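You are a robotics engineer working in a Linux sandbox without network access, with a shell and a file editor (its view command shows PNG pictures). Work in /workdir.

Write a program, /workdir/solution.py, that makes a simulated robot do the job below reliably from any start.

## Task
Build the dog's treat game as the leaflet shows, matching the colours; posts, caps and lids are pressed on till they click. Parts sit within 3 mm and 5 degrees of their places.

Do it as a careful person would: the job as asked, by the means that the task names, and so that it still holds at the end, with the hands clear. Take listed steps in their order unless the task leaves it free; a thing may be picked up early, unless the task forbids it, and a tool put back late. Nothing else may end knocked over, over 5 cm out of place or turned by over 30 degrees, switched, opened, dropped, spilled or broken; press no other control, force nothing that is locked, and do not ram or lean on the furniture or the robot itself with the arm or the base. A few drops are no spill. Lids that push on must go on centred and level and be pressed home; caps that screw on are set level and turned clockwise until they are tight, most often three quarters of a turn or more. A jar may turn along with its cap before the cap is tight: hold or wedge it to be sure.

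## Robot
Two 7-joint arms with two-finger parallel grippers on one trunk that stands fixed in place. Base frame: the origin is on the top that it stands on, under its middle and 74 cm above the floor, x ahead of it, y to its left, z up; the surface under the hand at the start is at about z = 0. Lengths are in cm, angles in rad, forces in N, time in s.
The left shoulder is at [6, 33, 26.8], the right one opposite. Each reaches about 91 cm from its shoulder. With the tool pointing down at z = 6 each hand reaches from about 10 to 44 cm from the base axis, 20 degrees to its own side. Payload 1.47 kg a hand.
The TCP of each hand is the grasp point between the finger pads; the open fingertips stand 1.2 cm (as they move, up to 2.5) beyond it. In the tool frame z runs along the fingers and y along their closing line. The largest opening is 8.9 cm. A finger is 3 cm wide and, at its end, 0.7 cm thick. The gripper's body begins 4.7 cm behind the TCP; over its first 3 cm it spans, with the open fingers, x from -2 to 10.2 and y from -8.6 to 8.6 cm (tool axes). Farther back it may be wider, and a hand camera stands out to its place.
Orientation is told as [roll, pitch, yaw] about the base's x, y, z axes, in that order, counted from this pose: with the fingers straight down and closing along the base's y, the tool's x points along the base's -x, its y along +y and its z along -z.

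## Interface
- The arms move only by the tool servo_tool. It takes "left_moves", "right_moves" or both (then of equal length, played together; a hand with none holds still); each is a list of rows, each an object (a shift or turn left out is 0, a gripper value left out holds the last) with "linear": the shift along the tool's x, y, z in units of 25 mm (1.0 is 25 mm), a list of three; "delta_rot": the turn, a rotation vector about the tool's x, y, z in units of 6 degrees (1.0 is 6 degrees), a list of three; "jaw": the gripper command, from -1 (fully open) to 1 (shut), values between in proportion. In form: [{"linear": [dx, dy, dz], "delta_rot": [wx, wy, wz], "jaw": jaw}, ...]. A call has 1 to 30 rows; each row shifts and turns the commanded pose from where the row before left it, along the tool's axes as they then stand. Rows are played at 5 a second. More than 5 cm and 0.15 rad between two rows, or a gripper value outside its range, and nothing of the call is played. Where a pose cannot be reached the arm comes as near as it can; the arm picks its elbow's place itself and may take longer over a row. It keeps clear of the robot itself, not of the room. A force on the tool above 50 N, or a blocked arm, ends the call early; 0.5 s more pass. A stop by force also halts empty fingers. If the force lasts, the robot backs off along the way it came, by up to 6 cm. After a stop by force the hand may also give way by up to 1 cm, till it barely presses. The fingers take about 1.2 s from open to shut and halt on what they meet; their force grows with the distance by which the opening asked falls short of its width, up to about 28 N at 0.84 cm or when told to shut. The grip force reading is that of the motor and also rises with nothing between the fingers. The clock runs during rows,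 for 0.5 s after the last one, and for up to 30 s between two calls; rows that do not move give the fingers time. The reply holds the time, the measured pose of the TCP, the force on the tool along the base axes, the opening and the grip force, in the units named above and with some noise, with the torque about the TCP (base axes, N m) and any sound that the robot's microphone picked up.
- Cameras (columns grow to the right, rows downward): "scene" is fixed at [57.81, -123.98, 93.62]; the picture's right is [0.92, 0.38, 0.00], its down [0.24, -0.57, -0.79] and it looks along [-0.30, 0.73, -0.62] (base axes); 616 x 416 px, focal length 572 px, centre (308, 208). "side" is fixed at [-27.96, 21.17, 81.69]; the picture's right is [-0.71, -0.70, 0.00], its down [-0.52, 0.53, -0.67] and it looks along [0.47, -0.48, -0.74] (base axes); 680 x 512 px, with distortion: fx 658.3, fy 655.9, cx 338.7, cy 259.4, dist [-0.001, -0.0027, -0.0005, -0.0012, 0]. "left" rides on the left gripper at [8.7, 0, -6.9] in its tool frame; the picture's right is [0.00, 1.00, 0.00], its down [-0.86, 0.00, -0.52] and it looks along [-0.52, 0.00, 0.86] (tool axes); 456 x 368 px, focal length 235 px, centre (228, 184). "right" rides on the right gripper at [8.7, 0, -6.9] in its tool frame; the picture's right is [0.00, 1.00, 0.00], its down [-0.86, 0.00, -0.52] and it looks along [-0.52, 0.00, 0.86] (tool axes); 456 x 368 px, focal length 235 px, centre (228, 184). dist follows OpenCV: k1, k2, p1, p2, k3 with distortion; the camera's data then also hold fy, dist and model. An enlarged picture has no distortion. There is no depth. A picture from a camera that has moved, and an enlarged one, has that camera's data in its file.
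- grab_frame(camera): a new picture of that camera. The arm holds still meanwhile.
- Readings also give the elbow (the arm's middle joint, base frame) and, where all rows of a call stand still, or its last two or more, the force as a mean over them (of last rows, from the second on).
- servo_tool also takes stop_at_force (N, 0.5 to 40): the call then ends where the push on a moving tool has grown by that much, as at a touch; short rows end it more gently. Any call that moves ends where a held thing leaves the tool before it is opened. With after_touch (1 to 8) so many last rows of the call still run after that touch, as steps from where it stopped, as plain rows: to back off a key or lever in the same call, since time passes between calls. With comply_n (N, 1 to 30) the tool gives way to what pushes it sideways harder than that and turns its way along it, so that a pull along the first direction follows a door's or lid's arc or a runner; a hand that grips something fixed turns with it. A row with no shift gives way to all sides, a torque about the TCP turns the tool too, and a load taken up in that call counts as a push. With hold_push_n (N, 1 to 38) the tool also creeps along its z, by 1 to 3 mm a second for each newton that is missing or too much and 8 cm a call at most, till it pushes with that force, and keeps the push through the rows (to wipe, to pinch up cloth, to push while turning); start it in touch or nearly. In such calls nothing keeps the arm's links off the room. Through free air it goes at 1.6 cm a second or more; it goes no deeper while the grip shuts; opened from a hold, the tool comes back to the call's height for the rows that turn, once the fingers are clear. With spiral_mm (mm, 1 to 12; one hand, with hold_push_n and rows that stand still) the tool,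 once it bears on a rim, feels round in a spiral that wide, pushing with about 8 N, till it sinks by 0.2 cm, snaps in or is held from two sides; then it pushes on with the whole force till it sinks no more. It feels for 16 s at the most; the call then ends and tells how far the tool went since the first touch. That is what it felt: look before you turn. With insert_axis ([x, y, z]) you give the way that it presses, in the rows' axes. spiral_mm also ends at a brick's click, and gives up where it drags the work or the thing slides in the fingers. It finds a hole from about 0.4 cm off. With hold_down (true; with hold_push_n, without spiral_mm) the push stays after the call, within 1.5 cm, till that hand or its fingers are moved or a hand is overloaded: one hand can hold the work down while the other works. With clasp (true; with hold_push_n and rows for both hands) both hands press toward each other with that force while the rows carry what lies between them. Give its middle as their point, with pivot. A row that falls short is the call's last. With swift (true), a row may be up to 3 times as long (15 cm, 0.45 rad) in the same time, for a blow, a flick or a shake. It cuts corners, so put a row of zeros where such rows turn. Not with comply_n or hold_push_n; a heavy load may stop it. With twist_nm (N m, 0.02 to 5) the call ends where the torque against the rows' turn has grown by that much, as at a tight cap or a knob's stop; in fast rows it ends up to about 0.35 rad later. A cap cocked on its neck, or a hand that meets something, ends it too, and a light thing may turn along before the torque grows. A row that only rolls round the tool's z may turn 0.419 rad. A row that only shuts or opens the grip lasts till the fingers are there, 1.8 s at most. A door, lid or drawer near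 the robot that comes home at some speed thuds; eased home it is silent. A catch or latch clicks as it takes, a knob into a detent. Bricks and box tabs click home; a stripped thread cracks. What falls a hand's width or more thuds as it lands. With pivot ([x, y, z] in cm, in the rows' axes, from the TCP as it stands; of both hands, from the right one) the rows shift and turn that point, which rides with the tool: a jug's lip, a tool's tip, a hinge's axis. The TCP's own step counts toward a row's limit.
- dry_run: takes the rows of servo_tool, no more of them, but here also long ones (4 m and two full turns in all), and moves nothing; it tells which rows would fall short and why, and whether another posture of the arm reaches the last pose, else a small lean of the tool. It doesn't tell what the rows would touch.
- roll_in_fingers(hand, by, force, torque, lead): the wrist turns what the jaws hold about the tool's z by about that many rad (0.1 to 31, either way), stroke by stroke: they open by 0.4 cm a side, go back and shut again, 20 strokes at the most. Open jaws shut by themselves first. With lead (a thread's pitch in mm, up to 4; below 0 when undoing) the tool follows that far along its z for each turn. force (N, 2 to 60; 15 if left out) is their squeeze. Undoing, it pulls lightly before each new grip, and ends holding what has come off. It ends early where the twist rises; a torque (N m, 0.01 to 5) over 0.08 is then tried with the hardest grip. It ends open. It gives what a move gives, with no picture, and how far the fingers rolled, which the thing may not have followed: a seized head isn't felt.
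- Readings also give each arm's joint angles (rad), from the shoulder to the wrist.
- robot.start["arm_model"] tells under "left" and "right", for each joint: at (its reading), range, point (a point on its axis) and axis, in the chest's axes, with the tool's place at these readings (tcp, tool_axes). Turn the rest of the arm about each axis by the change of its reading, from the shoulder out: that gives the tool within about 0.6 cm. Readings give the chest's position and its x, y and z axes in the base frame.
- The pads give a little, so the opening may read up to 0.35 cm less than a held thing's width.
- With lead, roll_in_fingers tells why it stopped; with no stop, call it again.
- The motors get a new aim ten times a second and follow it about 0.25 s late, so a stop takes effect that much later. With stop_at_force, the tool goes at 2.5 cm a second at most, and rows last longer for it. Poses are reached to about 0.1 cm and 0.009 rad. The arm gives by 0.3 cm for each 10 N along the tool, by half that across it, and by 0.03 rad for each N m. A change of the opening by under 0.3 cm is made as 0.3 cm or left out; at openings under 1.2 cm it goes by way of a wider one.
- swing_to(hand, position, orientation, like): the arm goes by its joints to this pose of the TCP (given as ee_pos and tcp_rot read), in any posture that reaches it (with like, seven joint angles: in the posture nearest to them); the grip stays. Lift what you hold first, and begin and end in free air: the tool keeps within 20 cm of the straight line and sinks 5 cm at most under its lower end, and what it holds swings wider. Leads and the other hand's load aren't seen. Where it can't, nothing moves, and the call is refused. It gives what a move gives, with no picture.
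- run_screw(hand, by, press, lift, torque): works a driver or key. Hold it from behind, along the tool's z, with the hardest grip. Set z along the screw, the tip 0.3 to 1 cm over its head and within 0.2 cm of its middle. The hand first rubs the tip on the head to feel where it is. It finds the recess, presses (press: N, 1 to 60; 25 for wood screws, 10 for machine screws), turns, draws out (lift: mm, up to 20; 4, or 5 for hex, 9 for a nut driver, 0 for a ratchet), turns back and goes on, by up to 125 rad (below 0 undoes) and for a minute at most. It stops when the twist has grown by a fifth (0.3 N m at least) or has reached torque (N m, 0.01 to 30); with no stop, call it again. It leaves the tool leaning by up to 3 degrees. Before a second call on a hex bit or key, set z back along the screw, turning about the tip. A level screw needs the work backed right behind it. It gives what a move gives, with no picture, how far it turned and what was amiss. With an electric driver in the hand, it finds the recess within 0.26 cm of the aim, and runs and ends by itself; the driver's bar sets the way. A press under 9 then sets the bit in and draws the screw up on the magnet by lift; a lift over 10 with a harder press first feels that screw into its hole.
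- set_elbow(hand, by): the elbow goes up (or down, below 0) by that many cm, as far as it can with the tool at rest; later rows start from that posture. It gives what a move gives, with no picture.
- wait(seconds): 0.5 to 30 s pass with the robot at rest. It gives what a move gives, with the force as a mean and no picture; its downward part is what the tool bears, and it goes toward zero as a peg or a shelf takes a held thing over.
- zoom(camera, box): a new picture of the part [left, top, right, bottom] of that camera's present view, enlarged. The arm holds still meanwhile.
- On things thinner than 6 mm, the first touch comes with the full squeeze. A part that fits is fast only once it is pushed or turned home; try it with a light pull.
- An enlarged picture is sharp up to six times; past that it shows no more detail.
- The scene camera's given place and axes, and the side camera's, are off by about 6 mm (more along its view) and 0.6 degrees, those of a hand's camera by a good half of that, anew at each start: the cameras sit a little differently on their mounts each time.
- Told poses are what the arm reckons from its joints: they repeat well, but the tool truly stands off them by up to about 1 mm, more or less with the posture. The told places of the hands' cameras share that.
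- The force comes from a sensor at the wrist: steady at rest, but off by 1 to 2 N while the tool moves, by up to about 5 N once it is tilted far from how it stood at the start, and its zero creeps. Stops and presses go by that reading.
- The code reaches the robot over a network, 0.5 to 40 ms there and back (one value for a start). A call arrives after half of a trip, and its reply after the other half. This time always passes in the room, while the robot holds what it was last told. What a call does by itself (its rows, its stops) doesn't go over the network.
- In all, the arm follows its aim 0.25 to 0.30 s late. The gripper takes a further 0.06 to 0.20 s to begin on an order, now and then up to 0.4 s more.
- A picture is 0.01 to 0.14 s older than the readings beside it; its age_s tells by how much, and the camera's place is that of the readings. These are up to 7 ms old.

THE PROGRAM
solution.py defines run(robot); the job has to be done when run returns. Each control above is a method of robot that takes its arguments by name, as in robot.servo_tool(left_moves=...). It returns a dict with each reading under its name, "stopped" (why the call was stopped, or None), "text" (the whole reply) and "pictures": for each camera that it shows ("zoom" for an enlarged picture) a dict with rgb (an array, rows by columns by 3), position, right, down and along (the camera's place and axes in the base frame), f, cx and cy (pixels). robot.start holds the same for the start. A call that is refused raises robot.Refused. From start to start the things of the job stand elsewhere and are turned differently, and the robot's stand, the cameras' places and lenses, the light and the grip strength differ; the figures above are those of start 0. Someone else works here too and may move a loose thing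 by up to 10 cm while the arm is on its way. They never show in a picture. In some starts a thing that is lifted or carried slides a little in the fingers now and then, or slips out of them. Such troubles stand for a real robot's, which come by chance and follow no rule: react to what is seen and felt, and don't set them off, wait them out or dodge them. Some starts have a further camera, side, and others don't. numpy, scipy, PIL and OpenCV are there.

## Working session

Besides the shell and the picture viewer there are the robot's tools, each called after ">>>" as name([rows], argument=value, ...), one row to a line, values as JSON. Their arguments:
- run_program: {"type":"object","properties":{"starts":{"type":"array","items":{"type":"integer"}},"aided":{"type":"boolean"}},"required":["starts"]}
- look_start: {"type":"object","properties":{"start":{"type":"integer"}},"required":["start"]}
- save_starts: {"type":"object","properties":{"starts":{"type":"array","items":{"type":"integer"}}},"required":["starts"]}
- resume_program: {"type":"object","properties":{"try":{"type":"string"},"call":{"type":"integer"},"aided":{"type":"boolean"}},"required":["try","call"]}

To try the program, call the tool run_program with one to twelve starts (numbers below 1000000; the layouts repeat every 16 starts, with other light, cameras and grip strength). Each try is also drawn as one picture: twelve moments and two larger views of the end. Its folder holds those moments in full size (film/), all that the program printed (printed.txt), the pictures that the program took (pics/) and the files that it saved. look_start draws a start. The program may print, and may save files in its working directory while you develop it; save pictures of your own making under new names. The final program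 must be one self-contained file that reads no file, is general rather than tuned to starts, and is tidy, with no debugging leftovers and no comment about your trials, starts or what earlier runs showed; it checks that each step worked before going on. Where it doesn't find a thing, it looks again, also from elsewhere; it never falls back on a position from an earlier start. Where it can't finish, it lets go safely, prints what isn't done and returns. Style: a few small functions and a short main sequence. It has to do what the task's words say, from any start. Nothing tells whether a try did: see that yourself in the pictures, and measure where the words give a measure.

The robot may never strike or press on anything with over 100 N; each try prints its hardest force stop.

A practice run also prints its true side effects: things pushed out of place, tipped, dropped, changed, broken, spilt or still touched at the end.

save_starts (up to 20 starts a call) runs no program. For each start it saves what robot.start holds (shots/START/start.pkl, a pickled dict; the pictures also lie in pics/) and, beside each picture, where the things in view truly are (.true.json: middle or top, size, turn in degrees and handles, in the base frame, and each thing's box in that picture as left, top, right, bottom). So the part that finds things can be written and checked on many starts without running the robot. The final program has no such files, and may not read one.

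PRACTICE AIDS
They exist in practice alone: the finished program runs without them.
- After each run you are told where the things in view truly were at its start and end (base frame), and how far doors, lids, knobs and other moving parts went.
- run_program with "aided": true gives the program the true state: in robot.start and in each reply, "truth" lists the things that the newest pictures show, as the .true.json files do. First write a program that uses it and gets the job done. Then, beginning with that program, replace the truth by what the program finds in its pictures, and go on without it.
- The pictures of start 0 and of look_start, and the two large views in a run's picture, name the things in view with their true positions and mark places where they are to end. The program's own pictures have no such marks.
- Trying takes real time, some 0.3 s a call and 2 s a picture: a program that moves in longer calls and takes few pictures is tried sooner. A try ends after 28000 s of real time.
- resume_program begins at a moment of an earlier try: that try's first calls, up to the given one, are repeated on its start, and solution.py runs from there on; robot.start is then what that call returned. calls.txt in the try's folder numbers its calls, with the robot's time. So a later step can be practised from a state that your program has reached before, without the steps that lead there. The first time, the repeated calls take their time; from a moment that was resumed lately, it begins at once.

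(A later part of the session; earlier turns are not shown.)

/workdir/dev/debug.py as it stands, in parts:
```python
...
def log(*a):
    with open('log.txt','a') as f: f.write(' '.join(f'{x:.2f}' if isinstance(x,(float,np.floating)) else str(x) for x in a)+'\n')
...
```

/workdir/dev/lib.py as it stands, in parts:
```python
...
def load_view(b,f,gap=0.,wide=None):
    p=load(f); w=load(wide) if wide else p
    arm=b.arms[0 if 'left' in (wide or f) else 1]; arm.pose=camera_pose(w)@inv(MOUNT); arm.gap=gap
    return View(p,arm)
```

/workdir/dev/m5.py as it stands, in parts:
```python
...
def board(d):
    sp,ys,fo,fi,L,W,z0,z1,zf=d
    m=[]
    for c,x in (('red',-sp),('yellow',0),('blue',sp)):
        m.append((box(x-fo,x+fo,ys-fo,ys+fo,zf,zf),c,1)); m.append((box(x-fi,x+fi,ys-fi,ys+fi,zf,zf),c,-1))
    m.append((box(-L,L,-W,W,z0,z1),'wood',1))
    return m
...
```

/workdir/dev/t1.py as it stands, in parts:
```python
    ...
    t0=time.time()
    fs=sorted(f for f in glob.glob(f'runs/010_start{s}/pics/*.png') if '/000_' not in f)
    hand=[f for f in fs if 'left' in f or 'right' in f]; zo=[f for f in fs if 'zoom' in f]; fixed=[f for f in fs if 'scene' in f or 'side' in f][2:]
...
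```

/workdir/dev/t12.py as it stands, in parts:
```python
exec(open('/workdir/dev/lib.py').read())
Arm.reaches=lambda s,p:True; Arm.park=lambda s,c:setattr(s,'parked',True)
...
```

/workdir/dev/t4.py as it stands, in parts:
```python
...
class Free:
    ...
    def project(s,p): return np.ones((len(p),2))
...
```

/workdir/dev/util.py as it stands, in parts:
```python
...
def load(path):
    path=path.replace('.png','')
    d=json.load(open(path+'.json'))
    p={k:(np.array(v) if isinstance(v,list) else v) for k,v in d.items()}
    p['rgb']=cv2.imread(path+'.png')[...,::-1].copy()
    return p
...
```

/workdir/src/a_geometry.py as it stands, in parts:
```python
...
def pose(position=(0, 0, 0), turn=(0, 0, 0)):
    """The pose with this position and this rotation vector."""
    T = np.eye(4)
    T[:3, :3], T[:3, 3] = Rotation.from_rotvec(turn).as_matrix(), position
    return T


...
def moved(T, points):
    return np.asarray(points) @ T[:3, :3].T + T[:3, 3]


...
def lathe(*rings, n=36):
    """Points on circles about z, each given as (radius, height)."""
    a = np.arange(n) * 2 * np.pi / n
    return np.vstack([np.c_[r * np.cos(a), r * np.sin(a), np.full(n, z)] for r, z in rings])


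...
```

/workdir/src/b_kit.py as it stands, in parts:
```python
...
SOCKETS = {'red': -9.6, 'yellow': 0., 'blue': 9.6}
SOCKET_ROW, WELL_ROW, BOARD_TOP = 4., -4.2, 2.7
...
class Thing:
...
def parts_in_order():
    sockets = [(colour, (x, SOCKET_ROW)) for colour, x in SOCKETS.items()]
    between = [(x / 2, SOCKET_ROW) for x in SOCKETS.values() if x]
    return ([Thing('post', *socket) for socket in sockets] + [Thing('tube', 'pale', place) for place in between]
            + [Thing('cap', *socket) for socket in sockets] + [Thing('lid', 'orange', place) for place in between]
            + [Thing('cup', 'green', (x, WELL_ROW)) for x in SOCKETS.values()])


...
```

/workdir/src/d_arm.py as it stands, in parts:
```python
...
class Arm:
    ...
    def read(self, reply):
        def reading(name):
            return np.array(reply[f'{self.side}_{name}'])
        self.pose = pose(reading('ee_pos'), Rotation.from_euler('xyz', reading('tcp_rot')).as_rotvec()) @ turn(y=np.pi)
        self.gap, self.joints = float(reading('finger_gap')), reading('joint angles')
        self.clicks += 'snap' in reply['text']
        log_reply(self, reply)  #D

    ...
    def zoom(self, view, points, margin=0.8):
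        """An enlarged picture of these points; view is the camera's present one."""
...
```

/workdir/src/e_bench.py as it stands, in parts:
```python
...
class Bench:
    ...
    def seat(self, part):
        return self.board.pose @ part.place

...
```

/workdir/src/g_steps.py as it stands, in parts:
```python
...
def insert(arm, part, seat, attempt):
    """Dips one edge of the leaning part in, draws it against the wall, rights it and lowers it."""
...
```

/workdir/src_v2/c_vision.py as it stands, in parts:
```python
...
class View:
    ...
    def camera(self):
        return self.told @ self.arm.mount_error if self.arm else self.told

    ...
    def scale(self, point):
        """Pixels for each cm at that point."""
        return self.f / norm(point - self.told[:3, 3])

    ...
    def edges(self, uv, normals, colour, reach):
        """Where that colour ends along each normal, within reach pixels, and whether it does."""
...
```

```bash
cd /workdir; awk '/===== orange lid/{c++} c>=1' runs/020_start51/log.txt | grep -v search | cut -c1-200 | head -90
```

```text
===== orange lid
plan orange lid left 3.91 True [71.34 -0.49  2.82 -0.04 -0.01 -0.15] [57.65 -0.7  15.73  0.73  0.1  -0.11]
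find orange lid 0.89 [68.96 -0.74  0.8 ]
orient orange lid [ 0.    0.   -0.07 -0.06]
fit#50 t=550.0 orange lid 0.96 [69.05 -0.79  0.93] -8.09
plan orange lid left -6.08 True [71.38 -0.49  2.89 -0.17 -0.03 -0.15] [57.65 -0.7  15.73  0.73  0.1  -0.11]
last look 0.99 0.04
carry 20.76
fit#51 t=566.5 orange lid 0.90 [48.77 -4.41 23.18] 32.16 [-0.27 -0.03  2.79][ 2.33  8.92 30.66] [-0.26  0.    2.68][ 2.16  8.26 30.16]
fit#52 t=566.5 board 0.96 [45.13 -0.44  1.49] -178.29
fit#53 t=566.5 tube 0.70 [50.02 -4.25  9.1 ] -178.26 [ 0.05 -0.05  0.02][-0.01 -0.11  0.02]
over [1 0 0] [ 2.93 -0.12  5.  ] [-0.02  6.   -0.21]
dipped [1 0 0] [ 2.37  0.27 -2.91] [-0.07  6.69 -0.2 ]
righted [1 0 0] [-1.94 -0.21 -3.97] [-0.06 -0.02 -0.22]
lowered [1 0 0] [-0.67  1.05 -9.41] [ 0.05  0.1  -0.12]
   ! t=589.5 stopped in row 19 (left hand): the force on the tool changed by as much as was asked; the commanded pose now l ['heard: snap']
pressed 22 0.00 1
fit#54 t=592.0 board 0.91 [45.13 -0.43  1.5 ] -178.25
fit#55 t=592.0 orange lid 1.00 [50.23 -4.3  13.93] 31.76
error orange lid [ 0.13 -0.09  0.14] [ 0.47 -0.48  0.01]
===== orange lid
plan orange lid left 8.74 True [82.77 -0.48  3.07 -0.25 -0.15 -0.58] [50.61 -0.84 16.01  0.87  0.46 -0.39]
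find orange lid 1.00 [79.66 -5.99  1.03]
orient orange lid [ 0.    0.   -0.06 -0.06]
fit#56 t=600.8 orange lid 1.00 [79.67 -6.    1.  ] 17.16
plan orange lid left -1.26 True [82.78 -0.49  3.21 -0.26 -0.16 -0.58] [50.61 -0.84 16.01  0.87  0.46 -0.39]
last look 1.00 0.04
carry 21.26
fit#57 t=618.7 orange lid 0.94 [34.68 -4.68 23.2 ] 61.29 [-1.32 -0.05  2.84][18.29 31.42 57.73] [-1.24  0.01  2.78][17.79 30.81 58.57]
fit#58 t=618.7 board 0.95 [45.09 -0.44  1.42] -178.30
fit#59 t=618.7 tube 0.79 [40.45 -4.61  9.06] 1.60 [-0.03  0.01  0.03][  0.12  -0.06 179.9 ]
over [1 0 0] [2.22 0.08 4.79] [0.04 6.32 0.26]
dipped [1 0 0] [1.82 0.24 0.61] [0.12 6.67 0.24]
righted [1 0 0] [-2.42 -0.56  2.05] [-0.14  0.19  0.26]
lowered [1 0 0] [-2.24 -1.35 -1.9 ] [-0.    0.37  0.05]
fit#60 t=633.0 orange lid 0.92 [34.67 -4.73 23.48] 60.88 [-1.16 -0.01  2.66][18.38 31.15 57.3 ] [-1.32 -0.05  2.84][18.29 31.42 57.73]
fit#61 t=633.0 board 0.93 [45.09 -0.44  1.48] -178.34
fit#62 t=633.0 tube 0.76 [40.4  -4.78  9.13] 1.70 [0.01 0.61 0.06][  -0.35    7.56 -179.81]
over [-1  0  0] [-1.27  0.48  6.85] [ 0.28 -6.3  -0.06]
dipped [-1  0  0] [-0.22  0.05  3.49] [ 0.09 -6.41  0.17]
righted [-1  0  0] [ 3.06 -0.61  2.57] [-0.28 -0.11 -0.05]
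lowered [-1  0  0] [-0.59  5.42  0.8 ] [ 0.9   0.3  -0.12]
fit#63 t=647.3 orange lid 0.92 [34.57 -4.69 23.45] 60.63 [-1.26 -0.04  2.63][19.08 31.69 56.63] [-1.16 -0.01  2.66][18.38 31.15 57.3 ]
fit#64 t=647.3 board 0.94 [45.09 -0.46  1.5 ] -178.26
fit#65 t=647.3 tube 0.80 [40.29 -4.56  9.16] 1.89 [ 0.12 -0.15  0.05][  -0.38   -1.67 -179.84]
over [1 0 0] [ 1.61 -0.69  6.11] [-0.08  6.41 -0.25]
dipped [1 0 0] [ 2.27 -0.41 -2.21] [ 0.09  6.47 -0.27]
righted [1 0 0] [-0.04  0.52  0.98] [-0.77  0.39 -0.24]
lowered [1 0 0] [ 1.62  0.18 -5.61] [-0.02 -0.    0.14]
pressed 22 0.98 0
pressed 32 0.96 0
pressed 40 0.91 0
fit#66 t=678.3 board 0.94 [45.15 -0.47  1.5 ] -178.21
fit#67 t=678.3 orange lid 0.52 [40.48 -4.63 14.05] 63.35
error orange lid [-0.01  0.01  0.25] [-0.79 -0.23  1.56]
TROUBLE 1 t=678.3 orange lid it did not click
fit#68 t=689.6 board 0.90 [45.1  -0.39  1.53] -178.22
orient orange lid [ 0.    0.   -0.11 -0.11]
fit#69 t=703.5 orange lid 0.99 [40.37 -4.55 14.34] 1.69 [40.57 -4.56 13.62][ -0.96 -15.14   1.52]
error orange lid [-0.08  0.06  0.53] [ -1.53 -15.2   -0.2 ]
===== orange lid
plan orange lid left 2.32 True [50.72 -0.83 16.39  0.78 -0.   -0.  ] [51.21 -0.83 15.86  0.78 -0.18  0.19]
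find orange lid 1.00 [40.41 -4.61 14.4 ]
find green cup 0.95 [ 22.94 -10.39   2.29]
find green cup 0.99 [5.09 9.06 2.29]
find green cup 0.96 [21.07 -0.5   2.27]
orient orange lid [ 0.    0.   -0.05 -0.05]
fit#70 t=710.5 orange lid 1.00 [40.46 -4.62 14.45] 2.80
plan orange lid left -7.82 True [50.83 -0.83 16.5   0.81 -0.   -0.  ] [51.21 -0.83 15.86  0.79 -0.19  0.19]
last look 0.97 0.05
carry 20.93
fit#71 t=726.0 orange lid 0.82 [42.72 -4.81 23.37] 1.42 [ 0.44 -0.    2.82][ -1.27 -16.01   3.83] [0.43 0.02 2.74][ -0.96 -15.22   3.98]
fit#72 t=726.0 board 0.95 [45.16 -0.45  1.49] -178.24
fit#73 t=726.0 tube 0.87 [40.71 -4.64  9.13] 2.02 [-0.25  0.12  0.06][  -0.47    1.54 -179.74]
over [1 0 0] [2.3  0.4  5.42] [-0.13  6.63  0.19]
dipped [1 0 0] [ 1.4   1.29 -3.46] [0.24 6.32 0.28]
righted [1 0 0] [-1.34 -0.61 -2.86] [-0.22 -0.48 -0.09]
lowered [1 0 0] [-0.98  1.11 -9.22] [-0.16  0.32 -0.09]
   ! t=749.0 stopped in row 18 (left hand): the force on the tool changed by as much as was asked; the commanded pose now l ['heard: snap']
pressed 22 -0.01 1
fit#74 t=751.4 board 0.91 [45.1  -0.45  1.49] -178.35
fit#75 t=751.4 orange lid 1.00 [40.72 -4.62 13.94] 1.67
error orange lid [ 0.3  -0.02  0.15] [-0.11  0.13  0.02]
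TROUBLE 2 t=751.4 orange lid it does not sit in its place
fit#76 t=762.7 board 0.92 [45.1  -0.38  1.55] -178.28
orient orange lid [ 0.    0.   -0.11 -0.11]
fit#77 t=776.7 orange lid 0.94 [40.6  -4.56 13.81] 5.17 [40.62 -4.57 13.06][-0.65 -1.34  5.17]
error orange lid [ 0.17  0.02 -0.02] [-0.28 -0.01  3.44]
===== orange lid
fit#78 t=779.0 board 0.94 [45.1  -0.42  1.48] -178.30
```

```bash
cd /workdir && awk '/===== green cup/{c++} c>=1' runs/020_start55/log.txt | grep -v search | cut -c1-200 | head -100
```

```text
===== green cup
plan green cup right 1.90 True [21.82 -0.71  5.91  0.23 -0.03  0.15] [26.27  0.88  7.83  1.24 -0.14  0.05]
find green cup 0.98 [ 22.35 -47.17   2.2 ]
find green cup 0.97 [ 33.82 -45.73   2.28]
orient green cup [0. 0. 0. 0.]
fit#64 t=655.0 green cup 0.98 [ 22.3  -47.12   2.11] -21.90
plan green cup right -8.10 True [21.75 -0.71  5.78  0.33 -0.05  0.14] [26.27  0.88  7.82  1.24 -0.14  0.05]
last look 0.99 0.08
carry 23.55
fit#65 t=675.1 green cup 0.89 [ 22.98 -13.02  15.8 ] 121.84 [0.78 0.   5.93][  0.74 -11.86   0.96] [0.72 0.   5.95][-0.04 -8.34  0.08]
fit#66 t=675.1 board 0.89 [ 24.9  -23.37   1.38] -103.59
over [-0.71  0.71  0.  ] [ 2.4  -1.73  5.44] [-4.38 -4.71  0.07]
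dipped [-0.71  0.71  0.  ] [ 2.3  -2.46 -2.86] [-4.38 -4.71 -0.04]
righted [-0.71  0.71  0.  ] [-0.45  0.61 -1.53] [-0.16 -0.06 -0.03]
lowered [-0.71  0.71  0.  ] [-0.39  0.57 -1.68] [-0.16  0.1  -0.06]
fit#67 t=689.4 green cup 0.87 [ 22.79 -12.98  15.91] 122.67 [ 0.61 -0.01  5.97][ 0.6  -9.13  1.28] [0.78 0.   5.93][  0.74 -11.86   0.96]
fit#68 t=689.4 board 0.86 [ 25.03 -23.38   1.35] -103.92
over [-0.71 -0.71  0.  ] [2.16 0.74 5.21] [ 4.66 -4.31 -0.18]
dipped [-0.71 -0.71  0.  ] [ 0.94  2.07 -2.29] [ 4.74 -4.23 -0.16]
righted [-0.71 -0.71  0.  ] [-1.95 -0.91 -0.36] [-0.09  0.02 -0.13]
lowered [-0.71 -0.71  0.  ] [-1.61 -0.99 -0.38] [-0.13 -0.1  -0.15]
fit#69 t=702.6 green cup 0.89 [ 22.97 -13.04  15.71] 122.71 [ 0.65 -0.01  5.95][ 0.25 -9.24  1.43] [ 0.61 -0.01  5.97][ 0.6  -9.13  1.28]
fit#70 t=702.6 board 0.84 [ 25.   -23.38   1.35] -103.91
over [-0.71  0.71  0.  ] [ 1.4  -1.91  5.56] [-4.63 -4.49 -0.1 ]
dipped [-0.71  0.71  0.  ] [ 1.05 -2.17 -1.65] [-4.71 -4.41 -0.09]
righted [-0.71  0.71  0.  ] [-0.33  0.68 -1.21] [-0.4  -0.   -0.08]
lowered [-0.71  0.71  0.  ] [-0.43  0.41 -1.37] [ 0.53  0.03 -0.19]
fit#71 t=716.0 green cup 0.90 [ 22.86 -12.92  15.9 ] 123.45 [0.59 0.01 6.01][ 0.28 -8.19  1.75] [ 0.65 -0.01  5.95][ 0.25 -9.24  1.43]
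fit#72 t=716.0 board 0.85 [ 25.15 -23.36   1.31] -104.23
over [-0.71 -0.71  0.  ] [1.34 1.42 5.28] [ 4.42 -4.58 -0.14]
dipped [-0.71 -0.71  0.  ] [ 1.34  1.41 -2.52] [ 4.42 -4.58 -0.14]
righted [-0.71 -0.71  0.  ] [-2.46 -0.68 -0.38] [0.   0.49 0.01]
lowered [-0.71 -0.71  0.  ] [-0.21 -0.69 -0.91] [ 0.22 -0.11  0.08]
TROUBLE 2 t=728.5 green cup it did not go in
carry 23.64
set down [-0.07  0.02 -0.  ] [-0.66 -0.45 -0.02  3.   -0.08  0.72 -0.2 ]
fit#73 t=758.3 board 0.93 [ 24.78 -23.21   1.45] -104.29
orient green cup [0. 0. 0. 0.]
fit#74 t=775.5 green cup 0.94 [ 22.49 -47.17   2.23] -28.07 [ 22.45 -47.17  -0.07][ -0.23   1.08 -28.06]
error green cup [ 16.27 -30.2   -1.88] [0.04 0.13 1.22]
===== green cup
plan green cup right 2.26 True [21.74 -0.71  5.8  -0.3  -0.    0.  ] [26.4   0.87  7.62  2.02 -0.    0.  ]
find green cup 0.98 [ 22.49 -47.16   2.27]
find green cup 0.97 [ 33.79 -45.73   2.24]
orient green cup [0. 0. 0. 0.]
fit#75 t=784.2 green cup 0.99 [ 22.49 -47.14   2.22] -9.75
plan green cup right -7.67 True [21.73 -0.71  5.72  0.01  0.    0.  ] [26.4   0.87  7.63  2.02  0.    0.  ]
last look 1.00 0.09
carry 23.28
fit#76 t=806.3 green cup 0.92 [ 23.16 -12.96  15.68] -163.63 [-0.1   0.01  5.95][-0.6  -1.7  30.73] [-0.03  0.01  5.76][-0.09  0.08 30.16]
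fit#77 t=806.3 board 0.94 [ 24.87 -23.13   1.51] -104.21
over [-0.71  0.71  0.  ] [ 2.05 -1.28  4.65] [-4.54 -4.48 -0.21]
dipped [-0.71  0.71  0.  ] [ 1.73 -2.38 -3.85] [-4.54 -4.48 -0.21]
righted [-0.71  0.71  0.  ] [-1.12  1.4  -3.53] [-0.05  0.02 -0.01]
lowered [-0.71  0.71  0.  ] [ -0.21  -0.57 -11.41] [-0.17 -0.09 -0.01]
fit#78 t=821.5 board 0.98 [ 24.85 -23.11   1.51] -104.23
fit#79 t=821.5 green cup 1.00 [ 22.93 -12.67   4.08] -165.74
error green cup [ 0.18 -0.16 -0.16] [ 0.45  0.79 -1.51]
===== green cup
plan green cup right 3.83 True [42.76 -0.64  6.07  0.1  -0.03  0.3 ] [18.52  0.65  8.02  1.19 -0.28  0.11]
find green cup 0.99 [ 39.94 -58.41   2.23]
orient green cup [0. 0. 0. 0.]
fit#80 t=836.3 green cup 0.96 [ 39.86 -58.35   2.14] 22.48
plan green cup right -6.16 True [42.69 -0.64  5.94 -0.01  0.    0.3 ] [18.52  0.65  8.02  1.19 -0.27  0.11]
last look 0.92 0.07
carry 33
fit#81 t=858.5 green cup 0.85 [ 20.84 -22.12  15.92] 166.82 [ 1.49 -0.03  5.95][-10.41 -18.19  60.21] [ 1.46 -0.01  5.97][ -8.92 -15.63  59.61]
fit#82 t=858.5 board 0.96 [ 24.9  -23.15   1.56] -104.18
over [-0.71  0.71  0.  ] [ 2.04 -1.64  4.82] [-4.41 -4.38 -0.27]
dipped [-0.71  0.71  0.  ] [ 0.61 -1.41 -4.65] [-4.3  -4.35  0.34]
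righted [-0.71  0.71  0.  ] [-0.05  0.53 -4.09] [-0.28 -0.35 -0.14]
lowered [-0.71  0.71  0.  ] [ 0.25  0.51 -9.23] [ 0.07 -0.21 -0.23]
fit#83 t=873.6 board 0.82 [ 24.93 -23.12   1.52] -104.19
fit#84 t=873.6 green cup 0.95 [ 20.85 -21.99   4.  ] 166.09
error green cup [ 0.02 -0.1  -0.21] [-0.88 -0.51  0.28]
===== green cup
no reach right 8.76 [30.12 -0.45  6.09  0.93  0.48 -0.36] [12.7   0.18  8.06 -1.74 -0.59  0.1 ] False
plan green cup right 9.75 True [31.2  -0.43  6.1  -0.13  0.07  0.52] [12.68  0.18  8.07  1.41 -0.51  0.08]
find green cup 0.93 [ 33.81 -45.67   2.18]
orient green cup [0. 0. 0. 0.]
fit#85 t=888.6 green cup 0.89 [ 33.66 -45.59   2.08] 5.64
no reach right -0.29 [31.03 -0.43  5.94  0.   -0.    0.52] [12.68  0.18  8.07  1.41 -0.51  0.08] False
no reach right 7.71 [31.03 -0.43  5.94  0.   -0.    0.52] [12.68  0.18  8.07  1.41 -0.51  0.08] False
no reach right 15.32 [29.96 -0.45  5.86  1.07  0.66 -0.36] [12.72  0.2   7.99 -1.75 -0.74  0.13] False
no reach right 15.71 [31.03 -0.43  5.94  0.   -0.    0.52] [12.68  0.18  8.07  1.41 -0.51  0.08] False
no reach right 23.05 [30.03 -0.45  5.93  1.07  0.53 -0.29] [12.7   0.18  8.06 -1.74 -0.59  0.1 ] False
no reach right 23.71 [31.03 -0.43  5.94  0.   -0.    0.52] [12.68  0.18  8.07  1.41 -0.51  0.08] False
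no reach right 29.58 [29.96 -0.45  5.86  1.07  0.66 -0.36] [12.72  0.2   7.99 -1.75 -0.74  0.13] False
no reach right 31.71 [31.03 -0.43  5.94  0.   -0.    0.52] [12.68  0.18  8.07  1.41 -0.51  0.08] False
plan green cup right -2.53 False [30.77 -0.43  5.88  0.   -0.    0.3 ] [49.   -0.66  6.1   0.   -0.    0.3 ]
last look 0.92 0.05
carry 23.75
set down [-0.02 -0.07 -0.18] [-0.35  0.54 -0.36  1.82  0.19  1.12 -0.14]
no reach right 37.06 [47.86 -0.66  6.15  0.    0.   -0.6 ] [12.7   0.18  8.06 -1.74 -0.59  0.1 ] False
no reach right 43.59 [47.71 -0.66  6.08  0.    0.   -0.75] [12.72  0.2   7.99 -1.75 -0.74  0.13] False
plan green cup right 50.01 True [48.92 -0.65  6.16  1.04 -0.45  0.26] [12.68  0.18  8.07  1.41 -0.51  0.08]
find green cup 0.90 [ 44.51 -62.96   2.25]
orient green cup [0. 0. 0. 0.]
fit#86 t=940.8 green cup 0.89 [ 44.33 -63.04   2.13] 2.87
plan green cup right 39.99 True [48.92 -0.65  6.    1.23 -0.49  0.18] [12.68  0.18  8.07  1.41 -0.51  0.08]
```

```bash
cd /workdir && grep mount runs/020_start*/log.txt; grep -h "^dipped" runs/020_start*/log.txt | wc -l; awk '/===== green cup/{c++} c>=1' runs/020_start58/log.txt | grep -v search | grep -B14 -A8 TROUBLE | cut -c1-200; cat dev/mont.py; python3 - <<'EOF'
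import cv2,numpy as np
d='runs/020_start55/'
ims=[cv2.imread(d+f'fit{n:03d}.jpg') for n in (65,66,76,77)]
print([i.shape for i in ims])
H=max(i.shape[0] for i in ims);W=max(i.shape[1] for i in ims)
M=np.zeros((2*H,2*W,3),np.uint8)
for k,i in enumerate(ims): M[k//2*H:k//2*H+i.shape[0],k%2*W:k%2*W+i.shape[1]]=i
cv2.imwrite('dev/a.png',M)
EOF
```

```text
runs/020_start50/log.txt:mount [-0.12 -0.25 -0.32] [-0.02 -0.45  0.01]
runs/020_start51/log.txt:mount [ 0.13  0.23 -0.65] [-0.04  0.17 -0.19]
runs/020_start51/log.txt:mount [ 0.14 -0.04 -0.49] [-0.   -0.05  0.  ]
runs/020_start54/log.txt:mount [-0.07  0.14 -0.21] [ 0.04  0.03 -0.1 ]
runs/020_start55/log.txt:mount [ 0.25 -0.24  0.37] [-0.07 -0.45  0.31]
runs/020_start58/log.txt:mount [ 0.06  0.07 -0.21] [ 0.18 -0.1   0.  ]
runs/020_start60/log.txt:mount [-0.34  0.1   0.19] [-0.19  0.52 -0.13]
runs/020_start61/log.txt:mount [ 0.42 -0.23 -0.64] [-0.09  0.17  0.05]
runs/020_start62/log.txt:mount [0.31 0.05 0.18] [-0.18 -0.22  0.31]
98
find green cup 1.00 [ 35.47 -56.44   2.24]
orient green cup [0. 0. 0. 0.]
fit#72 t=695.4 green cup 1.00 [ 35.46 -56.44   2.09] -1.71
plan green cup right -3.27 True [37.09 -0.67  5.95  0.12  0.05 -0.45] [16.42  0.64  8.06 -1.78 -0.44  0.1 ]
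last look 1.00 0.04
carry 23.83
fit#73 t=712.8 green cup 1.00 [ 19.39 -23.92  16.18] -35.49 [-2.09 -0.    5.61][ 7.03 25.66 29.4 ] [-2.09 -0.02  5.74][ 6.88 25.03 29.55]
fit#74 t=712.8 board 0.95 [ 23.53 -23.01   1.47] -80.68
over [-0.71  0.71  0.  ] [ 2.01 -0.82  4.36] [-4.16 -4.63 -0.15]
dipped [-0.71  0.71  0.  ] [ 0.65 -1.3  -3.65] [-4.39 -4.99  0.45]
righted [-0.71  0.71  0.  ] [-1.09  0.45 -3.91] [-0.11 -0.01 -0.06]
lowered [-0.71  0.71  0.  ] [-0.41  0.34 -8.18] [0.24 0.09 0.11]
fit#75 t=727.5 board 0.91 [ 23.54 -23.03   1.49] -80.69
fit#76 t=727.5 green cup 0.00 [ 19.33 -23.73   3.47] -48.40
TROUBLE 1 t=727.5 green cup it does not sit in its place
fit#77 t=741.1 board 0.92 [ 23.52 -23.08   1.52] -80.62
orient green cup [0. 0. 0. 0.]
fit#78 t=758.2 green cup 0.80 [ 19.37 -23.68   4.05] -132.03 [ 19.35 -23.7    1.75][  -0.88   -0.41 -132.03]
error green cup [-0.06 -0.04 -0.17] [-0.2   0.11 -6.41]
===== green cup
fit#79 t=761.5 board 0.84 [ 23.51 -23.12   1.5 ] -80.72
fit#80 t=761.5 green cup 0.85 [ 19.37 -23.66   4.07] -125.30
error green cup [-0.12 -0.08 -0.13] [ 0.01 -0.26  0.42]
import cv2,sys,numpy as np
# usage: mont.py out cols scale files...
out,cols,sc=sys.argv[1],int(sys.argv[2]),float(sys.argv[3])
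ims=[]
for f in sys.argv[4:]:
    i=cv2.imread(f)
    i=cv2.resize(i,None,fx=sc,fy=sc,interpolation=cv2.INTER_CUBIC if sc>1 else cv2.INTER_AREA)
    cv2.putText(i,f.split('/')[-1][:-4],(3,14),0,0.5,(0,255,255),1)
    ims.append(i)
H=max(i.shape[0] for i in ims);W=max(i.shape[1] for i in ims)
rows=(len(ims)+cols-1)//cols
M=np.zeros((rows*H,cols*W,3),np.uint8)
for k,i in enumerate(ims):
    M[k//cols*H:k//cols*H+i.shape[0],k%cols*W:k%cols*W+i.shape[1]]=i
cv2.imwrite(out,M)
[(368, 456, 3), (368, 456, 3), (368, 456, 3), (368, 456, 3)]
```

View /workdir/dev/a.png

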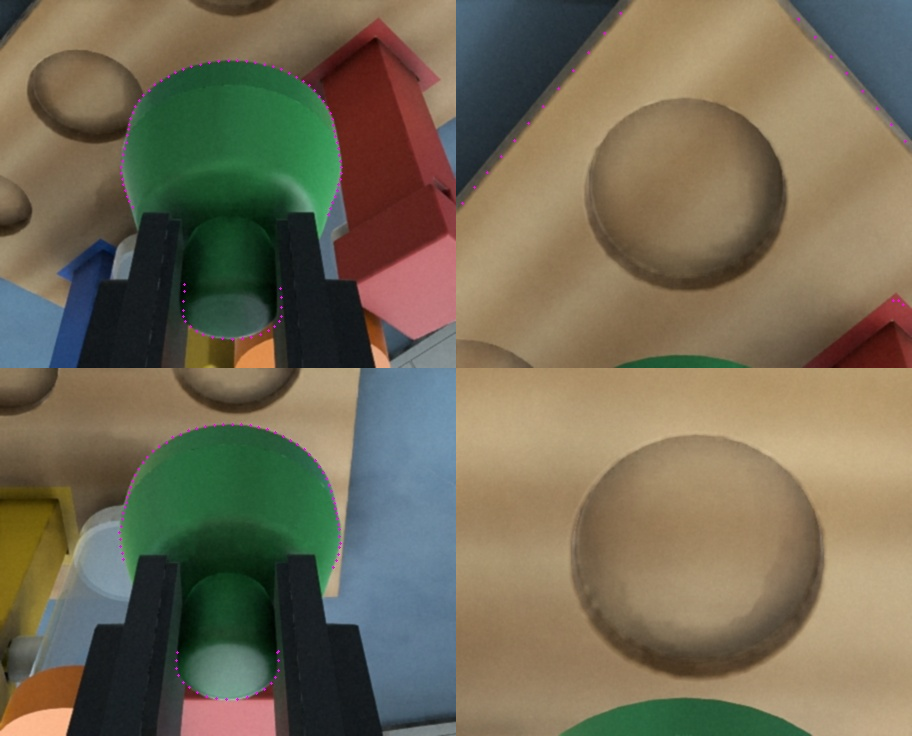

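```bash
cd /workdir && python3 dev/mont.py dev/a.png 3 1 runs/020_start51/fit05{7,9}.jpg runs/020_start51/fit06{2,5}.jpg runs/020_start51/fit073.jpg runs/020_start58/fit076.jpg; ls runs/020_start55/pics | sed -n 1,12p; ls runs/020_start55/pics | wc -l; head -5 runs/020_start55/calls.txt; cat dev/util.py
```

```text
000_left.json
000_left.png
000_right.json
000_right.png
000_scene.json
000_scene.png
000_side.json
000_side.png
011_left.json
011_left.png
019_right.json
019_right.png
350
1 1.1 s servo_tool
2 3.0 s servo_tool
3 4.0 s servo_tool
4 6.0 s servo_tool
5 12.6 s servo_tool
import json, glob, pickle, cv2, numpy as np
def load(path):
    path=path.replace('.png','')
    d=json.load(open(path+'.json'))
    p={k:(np.array(v) if isinstance(v,list) else v) for k,v in d.items()}
    p['rgb']=cv2.imread(path+'.png')[...,::-1].copy()
    return p
def truth(s):
    th={}
    for f in glob.glob(f'shots/{s}/pics/*.true.json'):
        for t in json.load(open(f))['things']:
            th[(t['name'],tuple(t['centre']))]=t
    return list(th.values())
def proj(pic,X):
    d=np.array(X,float)-pic['position']
    return np.stack([pic['cx']+pic['f']*(d@pic['right'])/(d@pic['along']),pic['cy']+pic['f']*(d@pic['down'])/(d@pic['along'])],-1)
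def ray(pic,u,v):
    return pic['along']+pic['right']*(u-pic['cx'])/pic['f']+pic['down']*(v-pic['cy'])/pic['f']
def back(pic,u,v,z=0):
    r=ray(pic,u,v); return pic['position']+r*(z-pic['position'][2])/r[2]
```

View /workdir/dev/a.png

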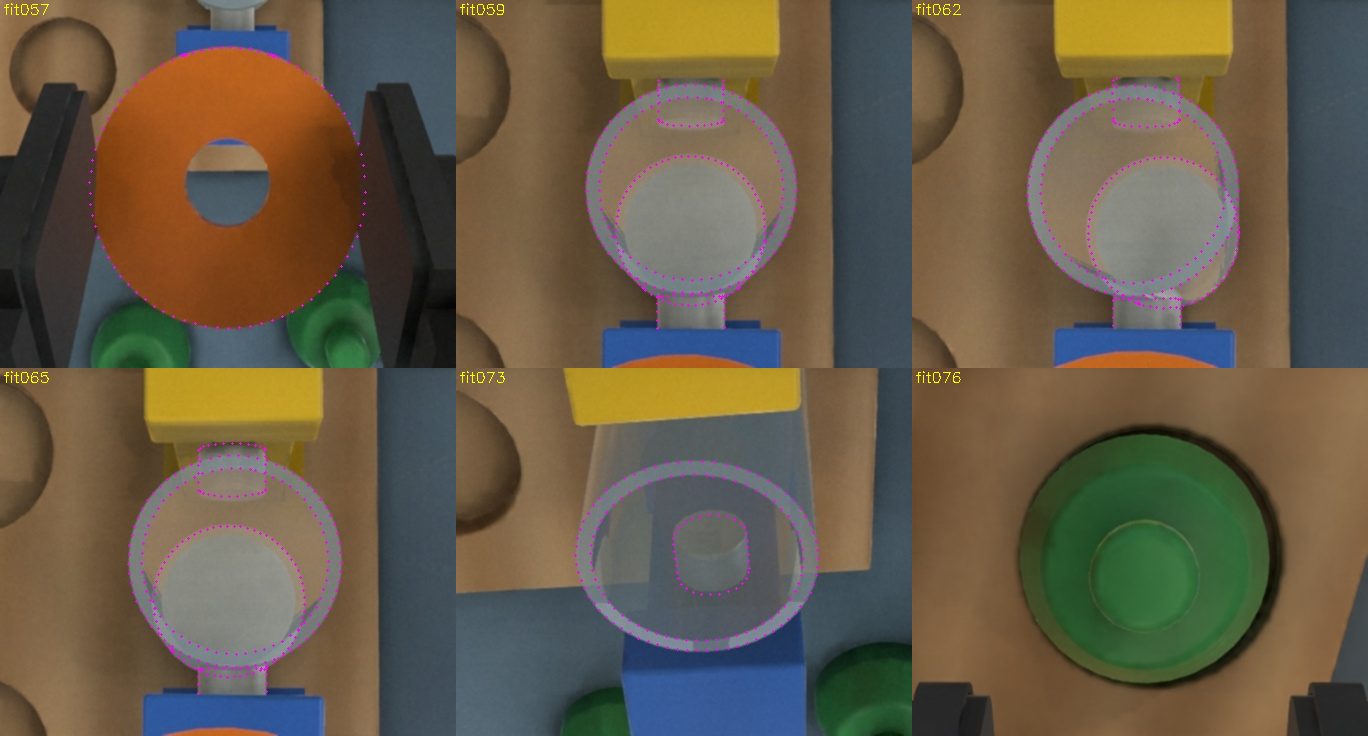

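```bash
cd /workdir && grep -nE " 6(1[5-9]|2[0-9]|3[0-3])\.[0-9] s" runs/020_start51/calls.txt; grep -E "^t=6(1[5-9]|2[0-9]|3[0-3])\." runs/020_start51/moves.txt | cut -c1-110; python3 - <<'EOF'
import sys; sys.path.insert(0,'dev')
from util import *
import glob
fs=sorted(glob.glob('runs/020_start58/pics/*zoom.png'))
import re
calls={int(l.split()[0]):float(l.split()[1]) for l in open('runs/020_start58/calls.txt')}
f=[f for f in fs if 727<calls[int(f.split('/')[-1][:3])]<730][0]
p=load(f); rgb=cv2.GaussianBlur(np.float32(p['rgb']),(0,0),0.7); l=np.log(rgb+6)
for u,v in [(118,200),(230,305),(345,210),(230,75),(300,285),(230,200),(170,200),(50,200)]:
    print((u,v),rgb[v,u].round(),(l[v,u,0]-l[v,u,1]).round(2),(l[v,u,2]-l[v,u,1]).round(2))
EOF
```

```text
415:415 617.6 s servo_tool
416:416 618.7 s wait
417:417 618.8 s grab_frame
418:418 618.8 s zoom
419:419 618.9 s zoom
420:420 621.4 s servo_tool
421:421 622.5 s servo_tool
422:422 624.6 s servo_tool
423:423 627.2 s servo_tool
424:424 629.5 s servo_tool
425:425 631.9 s servo_tool
426:426 633.0 s wait
427:427 633.0 s grab_frame
428:428 633.1 s zoom
429:429 633.2 s zoom
t=617.6 left p=[34.17, -4.78, 25.56] F=[0.1, 0.8, -0.3] gap=4.97 q=[0.993, -0.176, 0.134, 2.278, -0.681, 0.897
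t=618.7 left p=[34.17, -4.73, 25.54] F=[-0.2, 0.4, -0.3] gap=4.97 q=[0.993, -0.178, 0.134, 2.279, -0.681, 0.89
t=621.4 left p=[39.36, -4.73, 19.2] F=[-0.1, 0.7, -0.2] gap=4.97 q=[0.923, -0.003, 0.11, 2.306, -1.026, 0.735,
t=622.5 left p=[39.36, -4.7, 17.76] F=[-0.2, 0.4, -0.2] gap=4.97 q=[0.92, 0.024, 0.108, 2.313, -1.063, 0.716, 
t=624.6 left p=[39.38, -4.71, 17.35] F=[-0.1, 0.5, 0.8] gap=4.97 q=[0.92, 0.033, 0.108, 2.314, -1.082, 0.712, 
t=627.2 left p=[40.16, -4.62, 17.32] F=[0.7, 2.2, 2.4] gap=4.97 q=[0.885, 0.044, 0.094, 2.279, -0.894, 0.675, 
t=629.5 left p=[40.13, -4.54, 16.93] F=[-0.6, 1.1, 0.8] gap=5.0 q=[0.881, 0.045, 0.094, 2.29, -0.913, 0.661, 1
t=631.9 left p=[34.08, -4.74, 25.54] F=[0.1, 0.2, -0.3] gap=5.0 q=[0.937, -0.178, 0.194, 2.279, -0.681, 0.897,
t=633.0 left p=[34.12, -4.75, 25.58] F=[-0.2, 0.5, 0.0] gap=5.0 q=[0.937, -0.176, 0.192, 2.278, -0.681, 0.897,Traceback (most recent call last):
  File "<stdin>", line 7, in <module>
KeyError: 572
```

```bash
cd /workdir && cat > solution.py <<'EOF'
import numpy as np
def run(robot):
    r=robot.grab_frame(camera='left')
    print(r['left_ee_pos'] if 'left_ee_pos' in r else robot.start['left_ee_pos'], robot.start['left_tcp_rot'])
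    for t in r['truth']:
        if any(k in t['name'] for k in ('lid','tube','board','blue post')): print({k:v for k,v in t.items() if k in ('name','centre','tilt','yaw','axis')})
    for c in ('scene','side'):
        if c in robot.start['pictures'] or c=='scene':
            robot.grab_frame(camera=c)
EOF
python3 - <<'EOF'
import sys; sys.path.insert(0,'/workdir/dev')
from util import *
import glob
fs=sorted(glob.glob('/workdir/runs/020_start58/pics/*zoom.png'))
print(len(fs),fs[-12:])
EOF
grep -E " 72[78]\.[0-9] s" runs/020_start58/calls.txt; tail -2 runs/020_start58/calls.txt
```

```text
66 ['/workdir/runs/020_start58/pics/527_zoom.png', '/workdir/runs/020_start58/pics/528_zoom.png', '/workdir/runs/020_start58/pics/538_zoom.png', '/workdir/runs/020_start58/pics/556_zoom.png', '/workdir/runs/020_start58/pics/561_zoom.png', '/workdir/runs/020_start58/pics/564_zoom.png', '/workdir/runs/020_start58/pics/572_zoom.png', '/workdir/runs/020_start58/pics/587_zoom.png', '/workdir/runs/020_start58/pics/588_zoom.png', '/workdir/runs/020_start58/pics/598_zoom.png', '/workdir/runs/020_start58/pics/609_zoom.png', '/workdir/runs/020_start58/pics/613_zoom.png']
488 727.5 s wait
489 727.5 s grab_frame
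490 727.7 s zoom
563 825.4 s set_elbow
564 831.3 s servo_tool
```

>>> resume_program(try="020_start51", call=422, aided=true)

```text
start 51: the program ran to its end; ended at 625 s after 2 calls; force stops 0; side effects: treat lid1 is still touched; picture: runs/021_start51/film.png
truly, at the start (base frame, cm): treat game board middle [45.2, -0.8, 1.4], turned -178.0 degrees; green cup middle [22.8, -10.5, 2.3], turned 19.0 degrees; green cup middle [20.9, -0.6, 2.3], turned 19.0 degrees; green cup middle [5.1, 9.0, 2.3], turned -20.0 degrees; treat tube middle [22.2, 13.1, 5.0], turned 158.0 degrees; treat tube middle [12.1, 20.8, 5.0], turned 178.0 degrees; red post middle [69.6, 23.4, 6.0], turned -176.0 degrees; red post cap middle [71.7, 12.4, 1.0], turned -146.0 degrees; yellow post middle [79.2, 10.2, 6.0], turned 150.0 degrees; yellow post cap middle [79.0, 3.6, 1.0], turned 159.0 degrees; blue post middle [61.4, 17.6, 6.0], turned 154.0 degrees; blue post cap middle [65.3, 5.8, 1.0], turned 179.0 degrees; orange lid middle [69.0, -0.8, 0.8], turned -6.0 degrees; orange lid middle [79.7, -6.1, 0.8], turned -12.0 degrees; leaflet middle [55.3, -25.9, 13.3], turned -167.0 degrees
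truly, at the end (base frame, cm): treat game board middle [45.1, -0.5, 1.4], turned -178.0 degrees; green cup middle [22.8, -10.5, 2.3], turned 19.0 degrees; green cup middle [20.9, -0.6, 2.3], turned 19.0 degrees; green cup middle [5.1, 9.0, 2.3], turned -20.0 degrees; treat tube middle [50.1, -4.3, 9.1], turned -178.0 degrees; treat tube middle [40.5, -4.7, 9.1], turned 2.0 degrees; red post middle [54.9, -4.2, 6.9], turned -178.0 degrees; red post cap middle [54.9, -4.2, 12.7], turned -178.0 degrees; yellow post middle [45.3, -4.5, 6.9], turned -178.0 degrees; yellow post cap middle [45.3, -4.5, 12.7], turned -178.0 degrees; blue post middle [35.7, -4.8, 6.9], turned -179.0 degrees; blue post cap middle [35.7, -4.8, 12.7], turned -89.0 degrees; orange lid middle [50.1, -4.3, 13.8], turned 34.0 degrees; orange lid middle [40.2, -4.7, 14.9], turned 34.0 degrees; leaflet middle [55.3, -25.9, 13.3], turned -167.0 degrees
[39.38, -4.71, 17.34] [0.005, 0.721, -3.107]
{'name': 'treat game board', 'centre': [45.1, -0.5, 1.4], 'yaw': -178.0, 'tilt': 0}
{'name': 'treat tube', 'centre': [50.1, -4.3, 9.1], 'yaw': -178.0, 'tilt': 1}
{'name': 'treat tube', 'centre': [40.5, -4.7, 9.1], 'yaw': 2.0, 'tilt': 1}
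{'name': 'blue post', 'centre': [35.7, -4.8, 6.9], 'yaw': -179.0, 'tilt': 0}
{'name': 'blue post cap', 'centre': [35.7, -4.8, 12.7], 'yaw': -89.0, 'tilt': 0}
{'name': 'orange lid', 'centre': [50.1, -4.3, 13.8], 'yaw': 34.0, 'tilt': 1}
{'name': 'orange lid', 'centre': [40.2, -4.7, 14.9], 'yaw': 34.0, 'tilt': 1}
```

>>> resume_program(try="020_start51", call=421, aided=true)

```text
start 51: the program ran to its end; ended at 623 s after 2 calls; force stops 0; side effects: treat lid1 is still touched; picture: runs/022_start51/film.png
truly, at the start (base frame, cm): treat game board middle [45.2, -0.8, 1.4], turned -178.0 degrees; green cup middle [22.8, -10.5, 2.3], turned 19.0 degrees; green cup middle [20.9, -0.6, 2.3], turned 19.0 degrees; green cup middle [5.1, 9.0, 2.3], turned -20.0 degrees; treat tube middle [22.2, 13.1, 5.0], turned 158.0 degrees; treat tube middle [12.1, 20.8, 5.0], turned 178.0 degrees; red post middle [69.6, 23.4, 6.0], turned -176.0 degrees; red post cap middle [71.7, 12.4, 1.0], turned -146.0 degrees; yellow post middle [79.2, 10.2, 6.0], turned 150.0 degrees; yellow post cap middle [79.0, 3.6, 1.0], turned 159.0 degrees; blue post middle [61.4, 17.6, 6.0], turned 154.0 degrees; blue post cap middle [65.3, 5.8, 1.0], turned 179.0 degrees; orange lid middle [69.0, -0.8, 0.8], turned -6.0 degrees; orange lid middle [79.7, -6.1, 0.8], turned -12.0 degrees; leaflet middle [55.3, -25.9, 13.3], turned -167.0 degrees
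truly, at the end (base frame, cm): treat game board middle [45.1, -0.5, 1.4], turned -178.0 degrees; green cup middle [22.8, -10.5, 2.3], turned 19.0 degrees; green cup middle [20.9, -0.6, 2.3], turned 19.0 degrees; green cup middle [5.1, 9.0, 2.3], turned -20.0 degrees; treat tube middle [50.1, -4.3, 9.1], turned -178.0 degrees; treat tube middle [40.5, -4.7, 9.1], turned 2.0 degrees; red post middle [54.9, -4.2, 6.9], turned -178.0 degrees; red post cap middle [54.9, -4.2, 12.7], turned -178.0 degrees; yellow post middle [45.3, -4.5, 6.9], turned -178.0 degrees; yellow post cap middle [45.3, -4.5, 12.7], turned -178.0 degrees; blue post middle [35.7, -4.8, 6.9], turned -179.0 degrees; blue post cap middle [35.7, -4.8, 12.7], turned -89.0 degrees; orange lid middle [50.1, -4.4, 13.8], turned 34.0 degrees; orange lid middle [40.1, -4.7, 15.3], turned 34.0 degrees; leaflet middle [55.3, -25.9, 13.3], turned -167.0 degrees
[39.36, -4.69, 17.77] [0.004, 0.716, -3.109]
{'name': 'treat game board', 'centre': [45.1, -0.5, 1.4], 'yaw': -178.0, 'tilt': 0}
{'name': 'treat tube', 'centre': [50.1, -4.3, 9.1], 'yaw': -178.0, 'tilt': 1}
{'name': 'treat tube', 'centre': [40.5, -4.7, 9.1], 'yaw': 2.0, 'tilt': 0}
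{'name': 'blue post', 'centre': [35.7, -4.8, 6.9], 'yaw': -179.0, 'tilt': 0}
{'name': 'blue post cap', 'centre': [35.7, -4.8, 12.7], 'yaw': -89.0, 'tilt': 0}
{'name': 'orange lid', 'centre': [50.1, -4.4, 13.8], 'yaw': 34.0, 'tilt': 1}
{'name': 'orange lid', 'centre': [40.1, -4.7, 15.3], 'yaw': 34.0, 'tilt': 1}
```

```bash
cd /workdir; python3 - <<'EOF'
import sys; sys.path.insert(0,'/workdir/dev')
from util import *
for n in (527,528,538):
  p=load(f'runs/020_start58/pics/{n}_zoom.png'); rgb=cv2.GaussianBlur(np.float32(p['rgb']),(0,0),0.7); l=np.log(rgb+6)
  print(n,[(rgb[v,u].round().tolist(),float((l[v,u,0]-l[v,u,1]).round(2)),float((l[v,u,2]-l[v,u,1]).round(2))) for u,v in [(118,200),(230,305),(345,210),(230,75),(300,285),(230,200),(170,200),(50,200)]])
EOF
```

```text
527 [([37.0, 37.0, 38.0], -0.0, 0.019999999552965164), ([22.0, 45.0, 24.0], -0.5799999833106995, -0.5199999809265137), ([36.0, 38.0, 38.0], -0.05000000074505806, -0.0), ([45.0, 108.0, 55.0], -0.800000011920929, -0.6200000047683716), ([38.0, 47.0, 38.0], -0.1899999976158142, -0.18000000715255737), ([34.0, 82.0, 44.0], -0.7799999713897705, -0.5600000023841858), ([32.0, 43.0, 33.0], -0.25, -0.20999999344348907), ([96.0, 70.0, 45.0], 0.28999999165534973, -0.4000000059604645)]
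528 [([49.0, 107.0, 54.0], -0.7300000190734863, -0.6399999856948853), ([32.0, 86.0, 42.0], -0.8999999761581421, -0.6499999761581421), ([44.0, 103.0, 57.0], -0.7900000214576721, -0.5400000214576721), ([120.0, 89.0, 58.0], 0.2800000011920929, -0.38999998569488525), ([22.0, 61.0, 30.0], -0.8700000047683716, -0.6200000047683716), ([44.0, 113.0, 59.0], -0.8700000047683716, -0.6100000143051147), ([45.0, 109.0, 56.0], -0.8100000023841858, -0.6100000143051147), ([110.0, 83.0, 55.0], 0.27000001072883606, -0.3700000047683716)]
538 [([60.0, 72.0, 37.0], -0.17000000178813934, -0.5899999737739563), ([78.0, 93.0, 48.0], -0.17000000178813934, -0.6100000143051147), ([65.0, 100.0, 55.0], -0.4000000059604645, -0.5600000023841858), ([47.0, 83.0, 40.0], -0.5199999809265137, -0.6499999761581421), ([75.0, 107.0, 60.0], -0.33000001311302185, -0.5299999713897705), ([53.0, 109.0, 58.0], -0.6700000166893005, -0.5899999737739563), ([36.0, 80.0, 40.0], -0.7099999785423279, -0.6200000047683716), ([125.0, 97.0, 66.0], 0.23999999463558197, -0.3700000047683716)]
```

```bash
cd /workdir && cat > dev/t13.py <<'EOF'
# well rims in the sight pictures of cups
exec(open('/workdir/dev/lib.py').read())
import re
def log(*a): pass
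def nums(s): return np.array([float(x) for x in re.findall(r'-?\d+\.?\d*',s)])
def cases(d,what='green cup'):
    L=open(d+'/log.txt').read().split('\n'); zs=sorted(glob.glob(d+'/pics/*zoom.png')); small={f:cv2.resize(cv2.imread(f),(20,16),interpolation=cv2.INTER_AREA).astype(float) for f in zs}
    m=[nums(l) for l in L if l.startswith('mount')][0]
    allp=sorted(glob.glob(d+'/pics/*.png'))
    for i,l in enumerate(L):
        if l.startswith('fit#') and ' board ' in l and L[i-1].startswith('fit#') and what in L[i-1] and L[i-1].count('[')>3:
            n=int(nums(l)[0]); im=cv2.resize(cv2.imread(f'{d}/fit{n:03d}.jpg'),(20,16),interpolation=cv2.INTER_AREA).astype(float)
            f=min(zs,key=lambda f:abs(small[f]-im).sum()); k=allp.index(f)
            yield n,allp[k-2],allp[k-1],f,nums(l)[2:],nums(L[i-1]),m,[x for x in L[i+1:i+7] if x.startswith('lowered')][0]
class A: pass
def bench_at(v,m,wide):
    b=object.__new__(Bench); b.board,b.parts=Thing('board','wood'),parts_in_order(); b.board.pose=pose((v[1],v[2],v[3]-1.5),(0,0,np.radians(v[4])))
    for p in b.parts[:10]: p.base=b.board; p.pose=b.seat(p); p.clicked=p.name!='tube'
    b.arms=[A(),A()]
    for a in b.arms: a.mount_error=pose(m[:3],np.radians(m[3:]))
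    return b
if __name__=='__main__':
  for d in sys.argv[1:]:
    for n,wide,close,below,v,cupv,m,low in cases(d):
        b=bench_at(v,m,wide); W=load_view(b,wide,1.86); B=load_view(b,below,1.86,wide)
        wells=[moved(b.board.pose,(x,WELL_ROW,BOARD_TOP)) for x in SOCKETS.values()]
        k=np.argmin([norm(B.project(w)-B.size/2) for w in wells]); x=list(SOCKETS.values())[k]
        ring=lathe((2.7,BOARD_TOP),n=72)+(x,WELL_ROW,0); c=B.project(wells[k]); uv=B.project(moved(b.board.pose,ring)); nrm=(c-uv)/norm(c-uv,axis=1)[:,None]
        e,f=B.edges(uv,nrm,'pale',round(0.45*B.scale(wells[k])))
        cam=B.camera(); r=np.c_[(e-B.centre)/B.f,np.ones(len(e))]@cam[:3,:3].T; P=cam[:3,3]+r*((wells[k][2]-cam[2,3])/r[:,2])[:,None]
        Q=moved(inv(b.board.pose),P)[f][:,:2]-(x,WELL_ROW)
        s=least_squares(lambda p:norm(Q-p[:2],axis=1)-p[2],(0,0,2.7),loss='cauchy',f_scale=0.02)
        print(d[-7:],n,'share',v[0],'z',v[3],'found',f.sum(),'inl',(abs(s.fun)<0.04).sum(),s.x,low[-48:])
EOF
python3 dev/t13.py runs/020_start5{5,8,0,4} runs/020_start6{0,1,2}
```

```text
start55 66 share 0.89 z 1.38 found 72 inl 68 [-0.1  -0.31  2.66] 1  0.  ] [-0.39  0.57 -1.68] [-0.16  0.1  -0.06]
start55 68 share 0.86 z 1.35 found 72 inl 67 [-0.11 -0.36  2.66] 1  0.  ] [-1.61 -0.99 -0.38] [-0.13 -0.1  -0.15]
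start55 70 share 0.84 z 1.35 found 72 inl 65 [-0.11 -0.34  2.66] 1  0.  ] [-0.43  0.41 -1.37] [ 0.53  0.03 -0.19]
start55 72 share 0.85 z 1.31 found 72 inl 67 [-0.11 -0.37  2.66] 1  0.  ] [-0.21 -0.69 -0.91] [ 0.22 -0.11  0.08]
start55 77 share 0.94 z 1.51 found 72 inl 58 [-0.03 -0.11  2.64] 0.  ] [ -0.21  -0.57 -11.41] [-0.17 -0.09 -0.01]
start55 82 share 0.96 z 1.56 found 72 inl 65 [-0.03 -0.13  2.63] 1  0.  ] [ 0.25  0.51 -9.23] [ 0.07 -0.21 -0.23]Traceback (most recent call last):
  File "/workdir/dev/t13.py", line 24, in <module>
    for n,wide,close,below,v,cupv,m,low in cases(d):
                                           ~~~~~^^^
  File "/workdir/dev/t13.py", line 14, in cases
    yield n,allp[k-2],allp[k-1],f,nums(l)[2:],nums(L[i-1]),m,[x for x in L[i+1:i+7] if x.startswith('lowered')][0]
                                                             ~~~~~~~~~~~~~~~~~~~~~~~~~~~~~~~~~~~~~~~~~~~~~~~~~~^^^
IndexError: list index out of range
```

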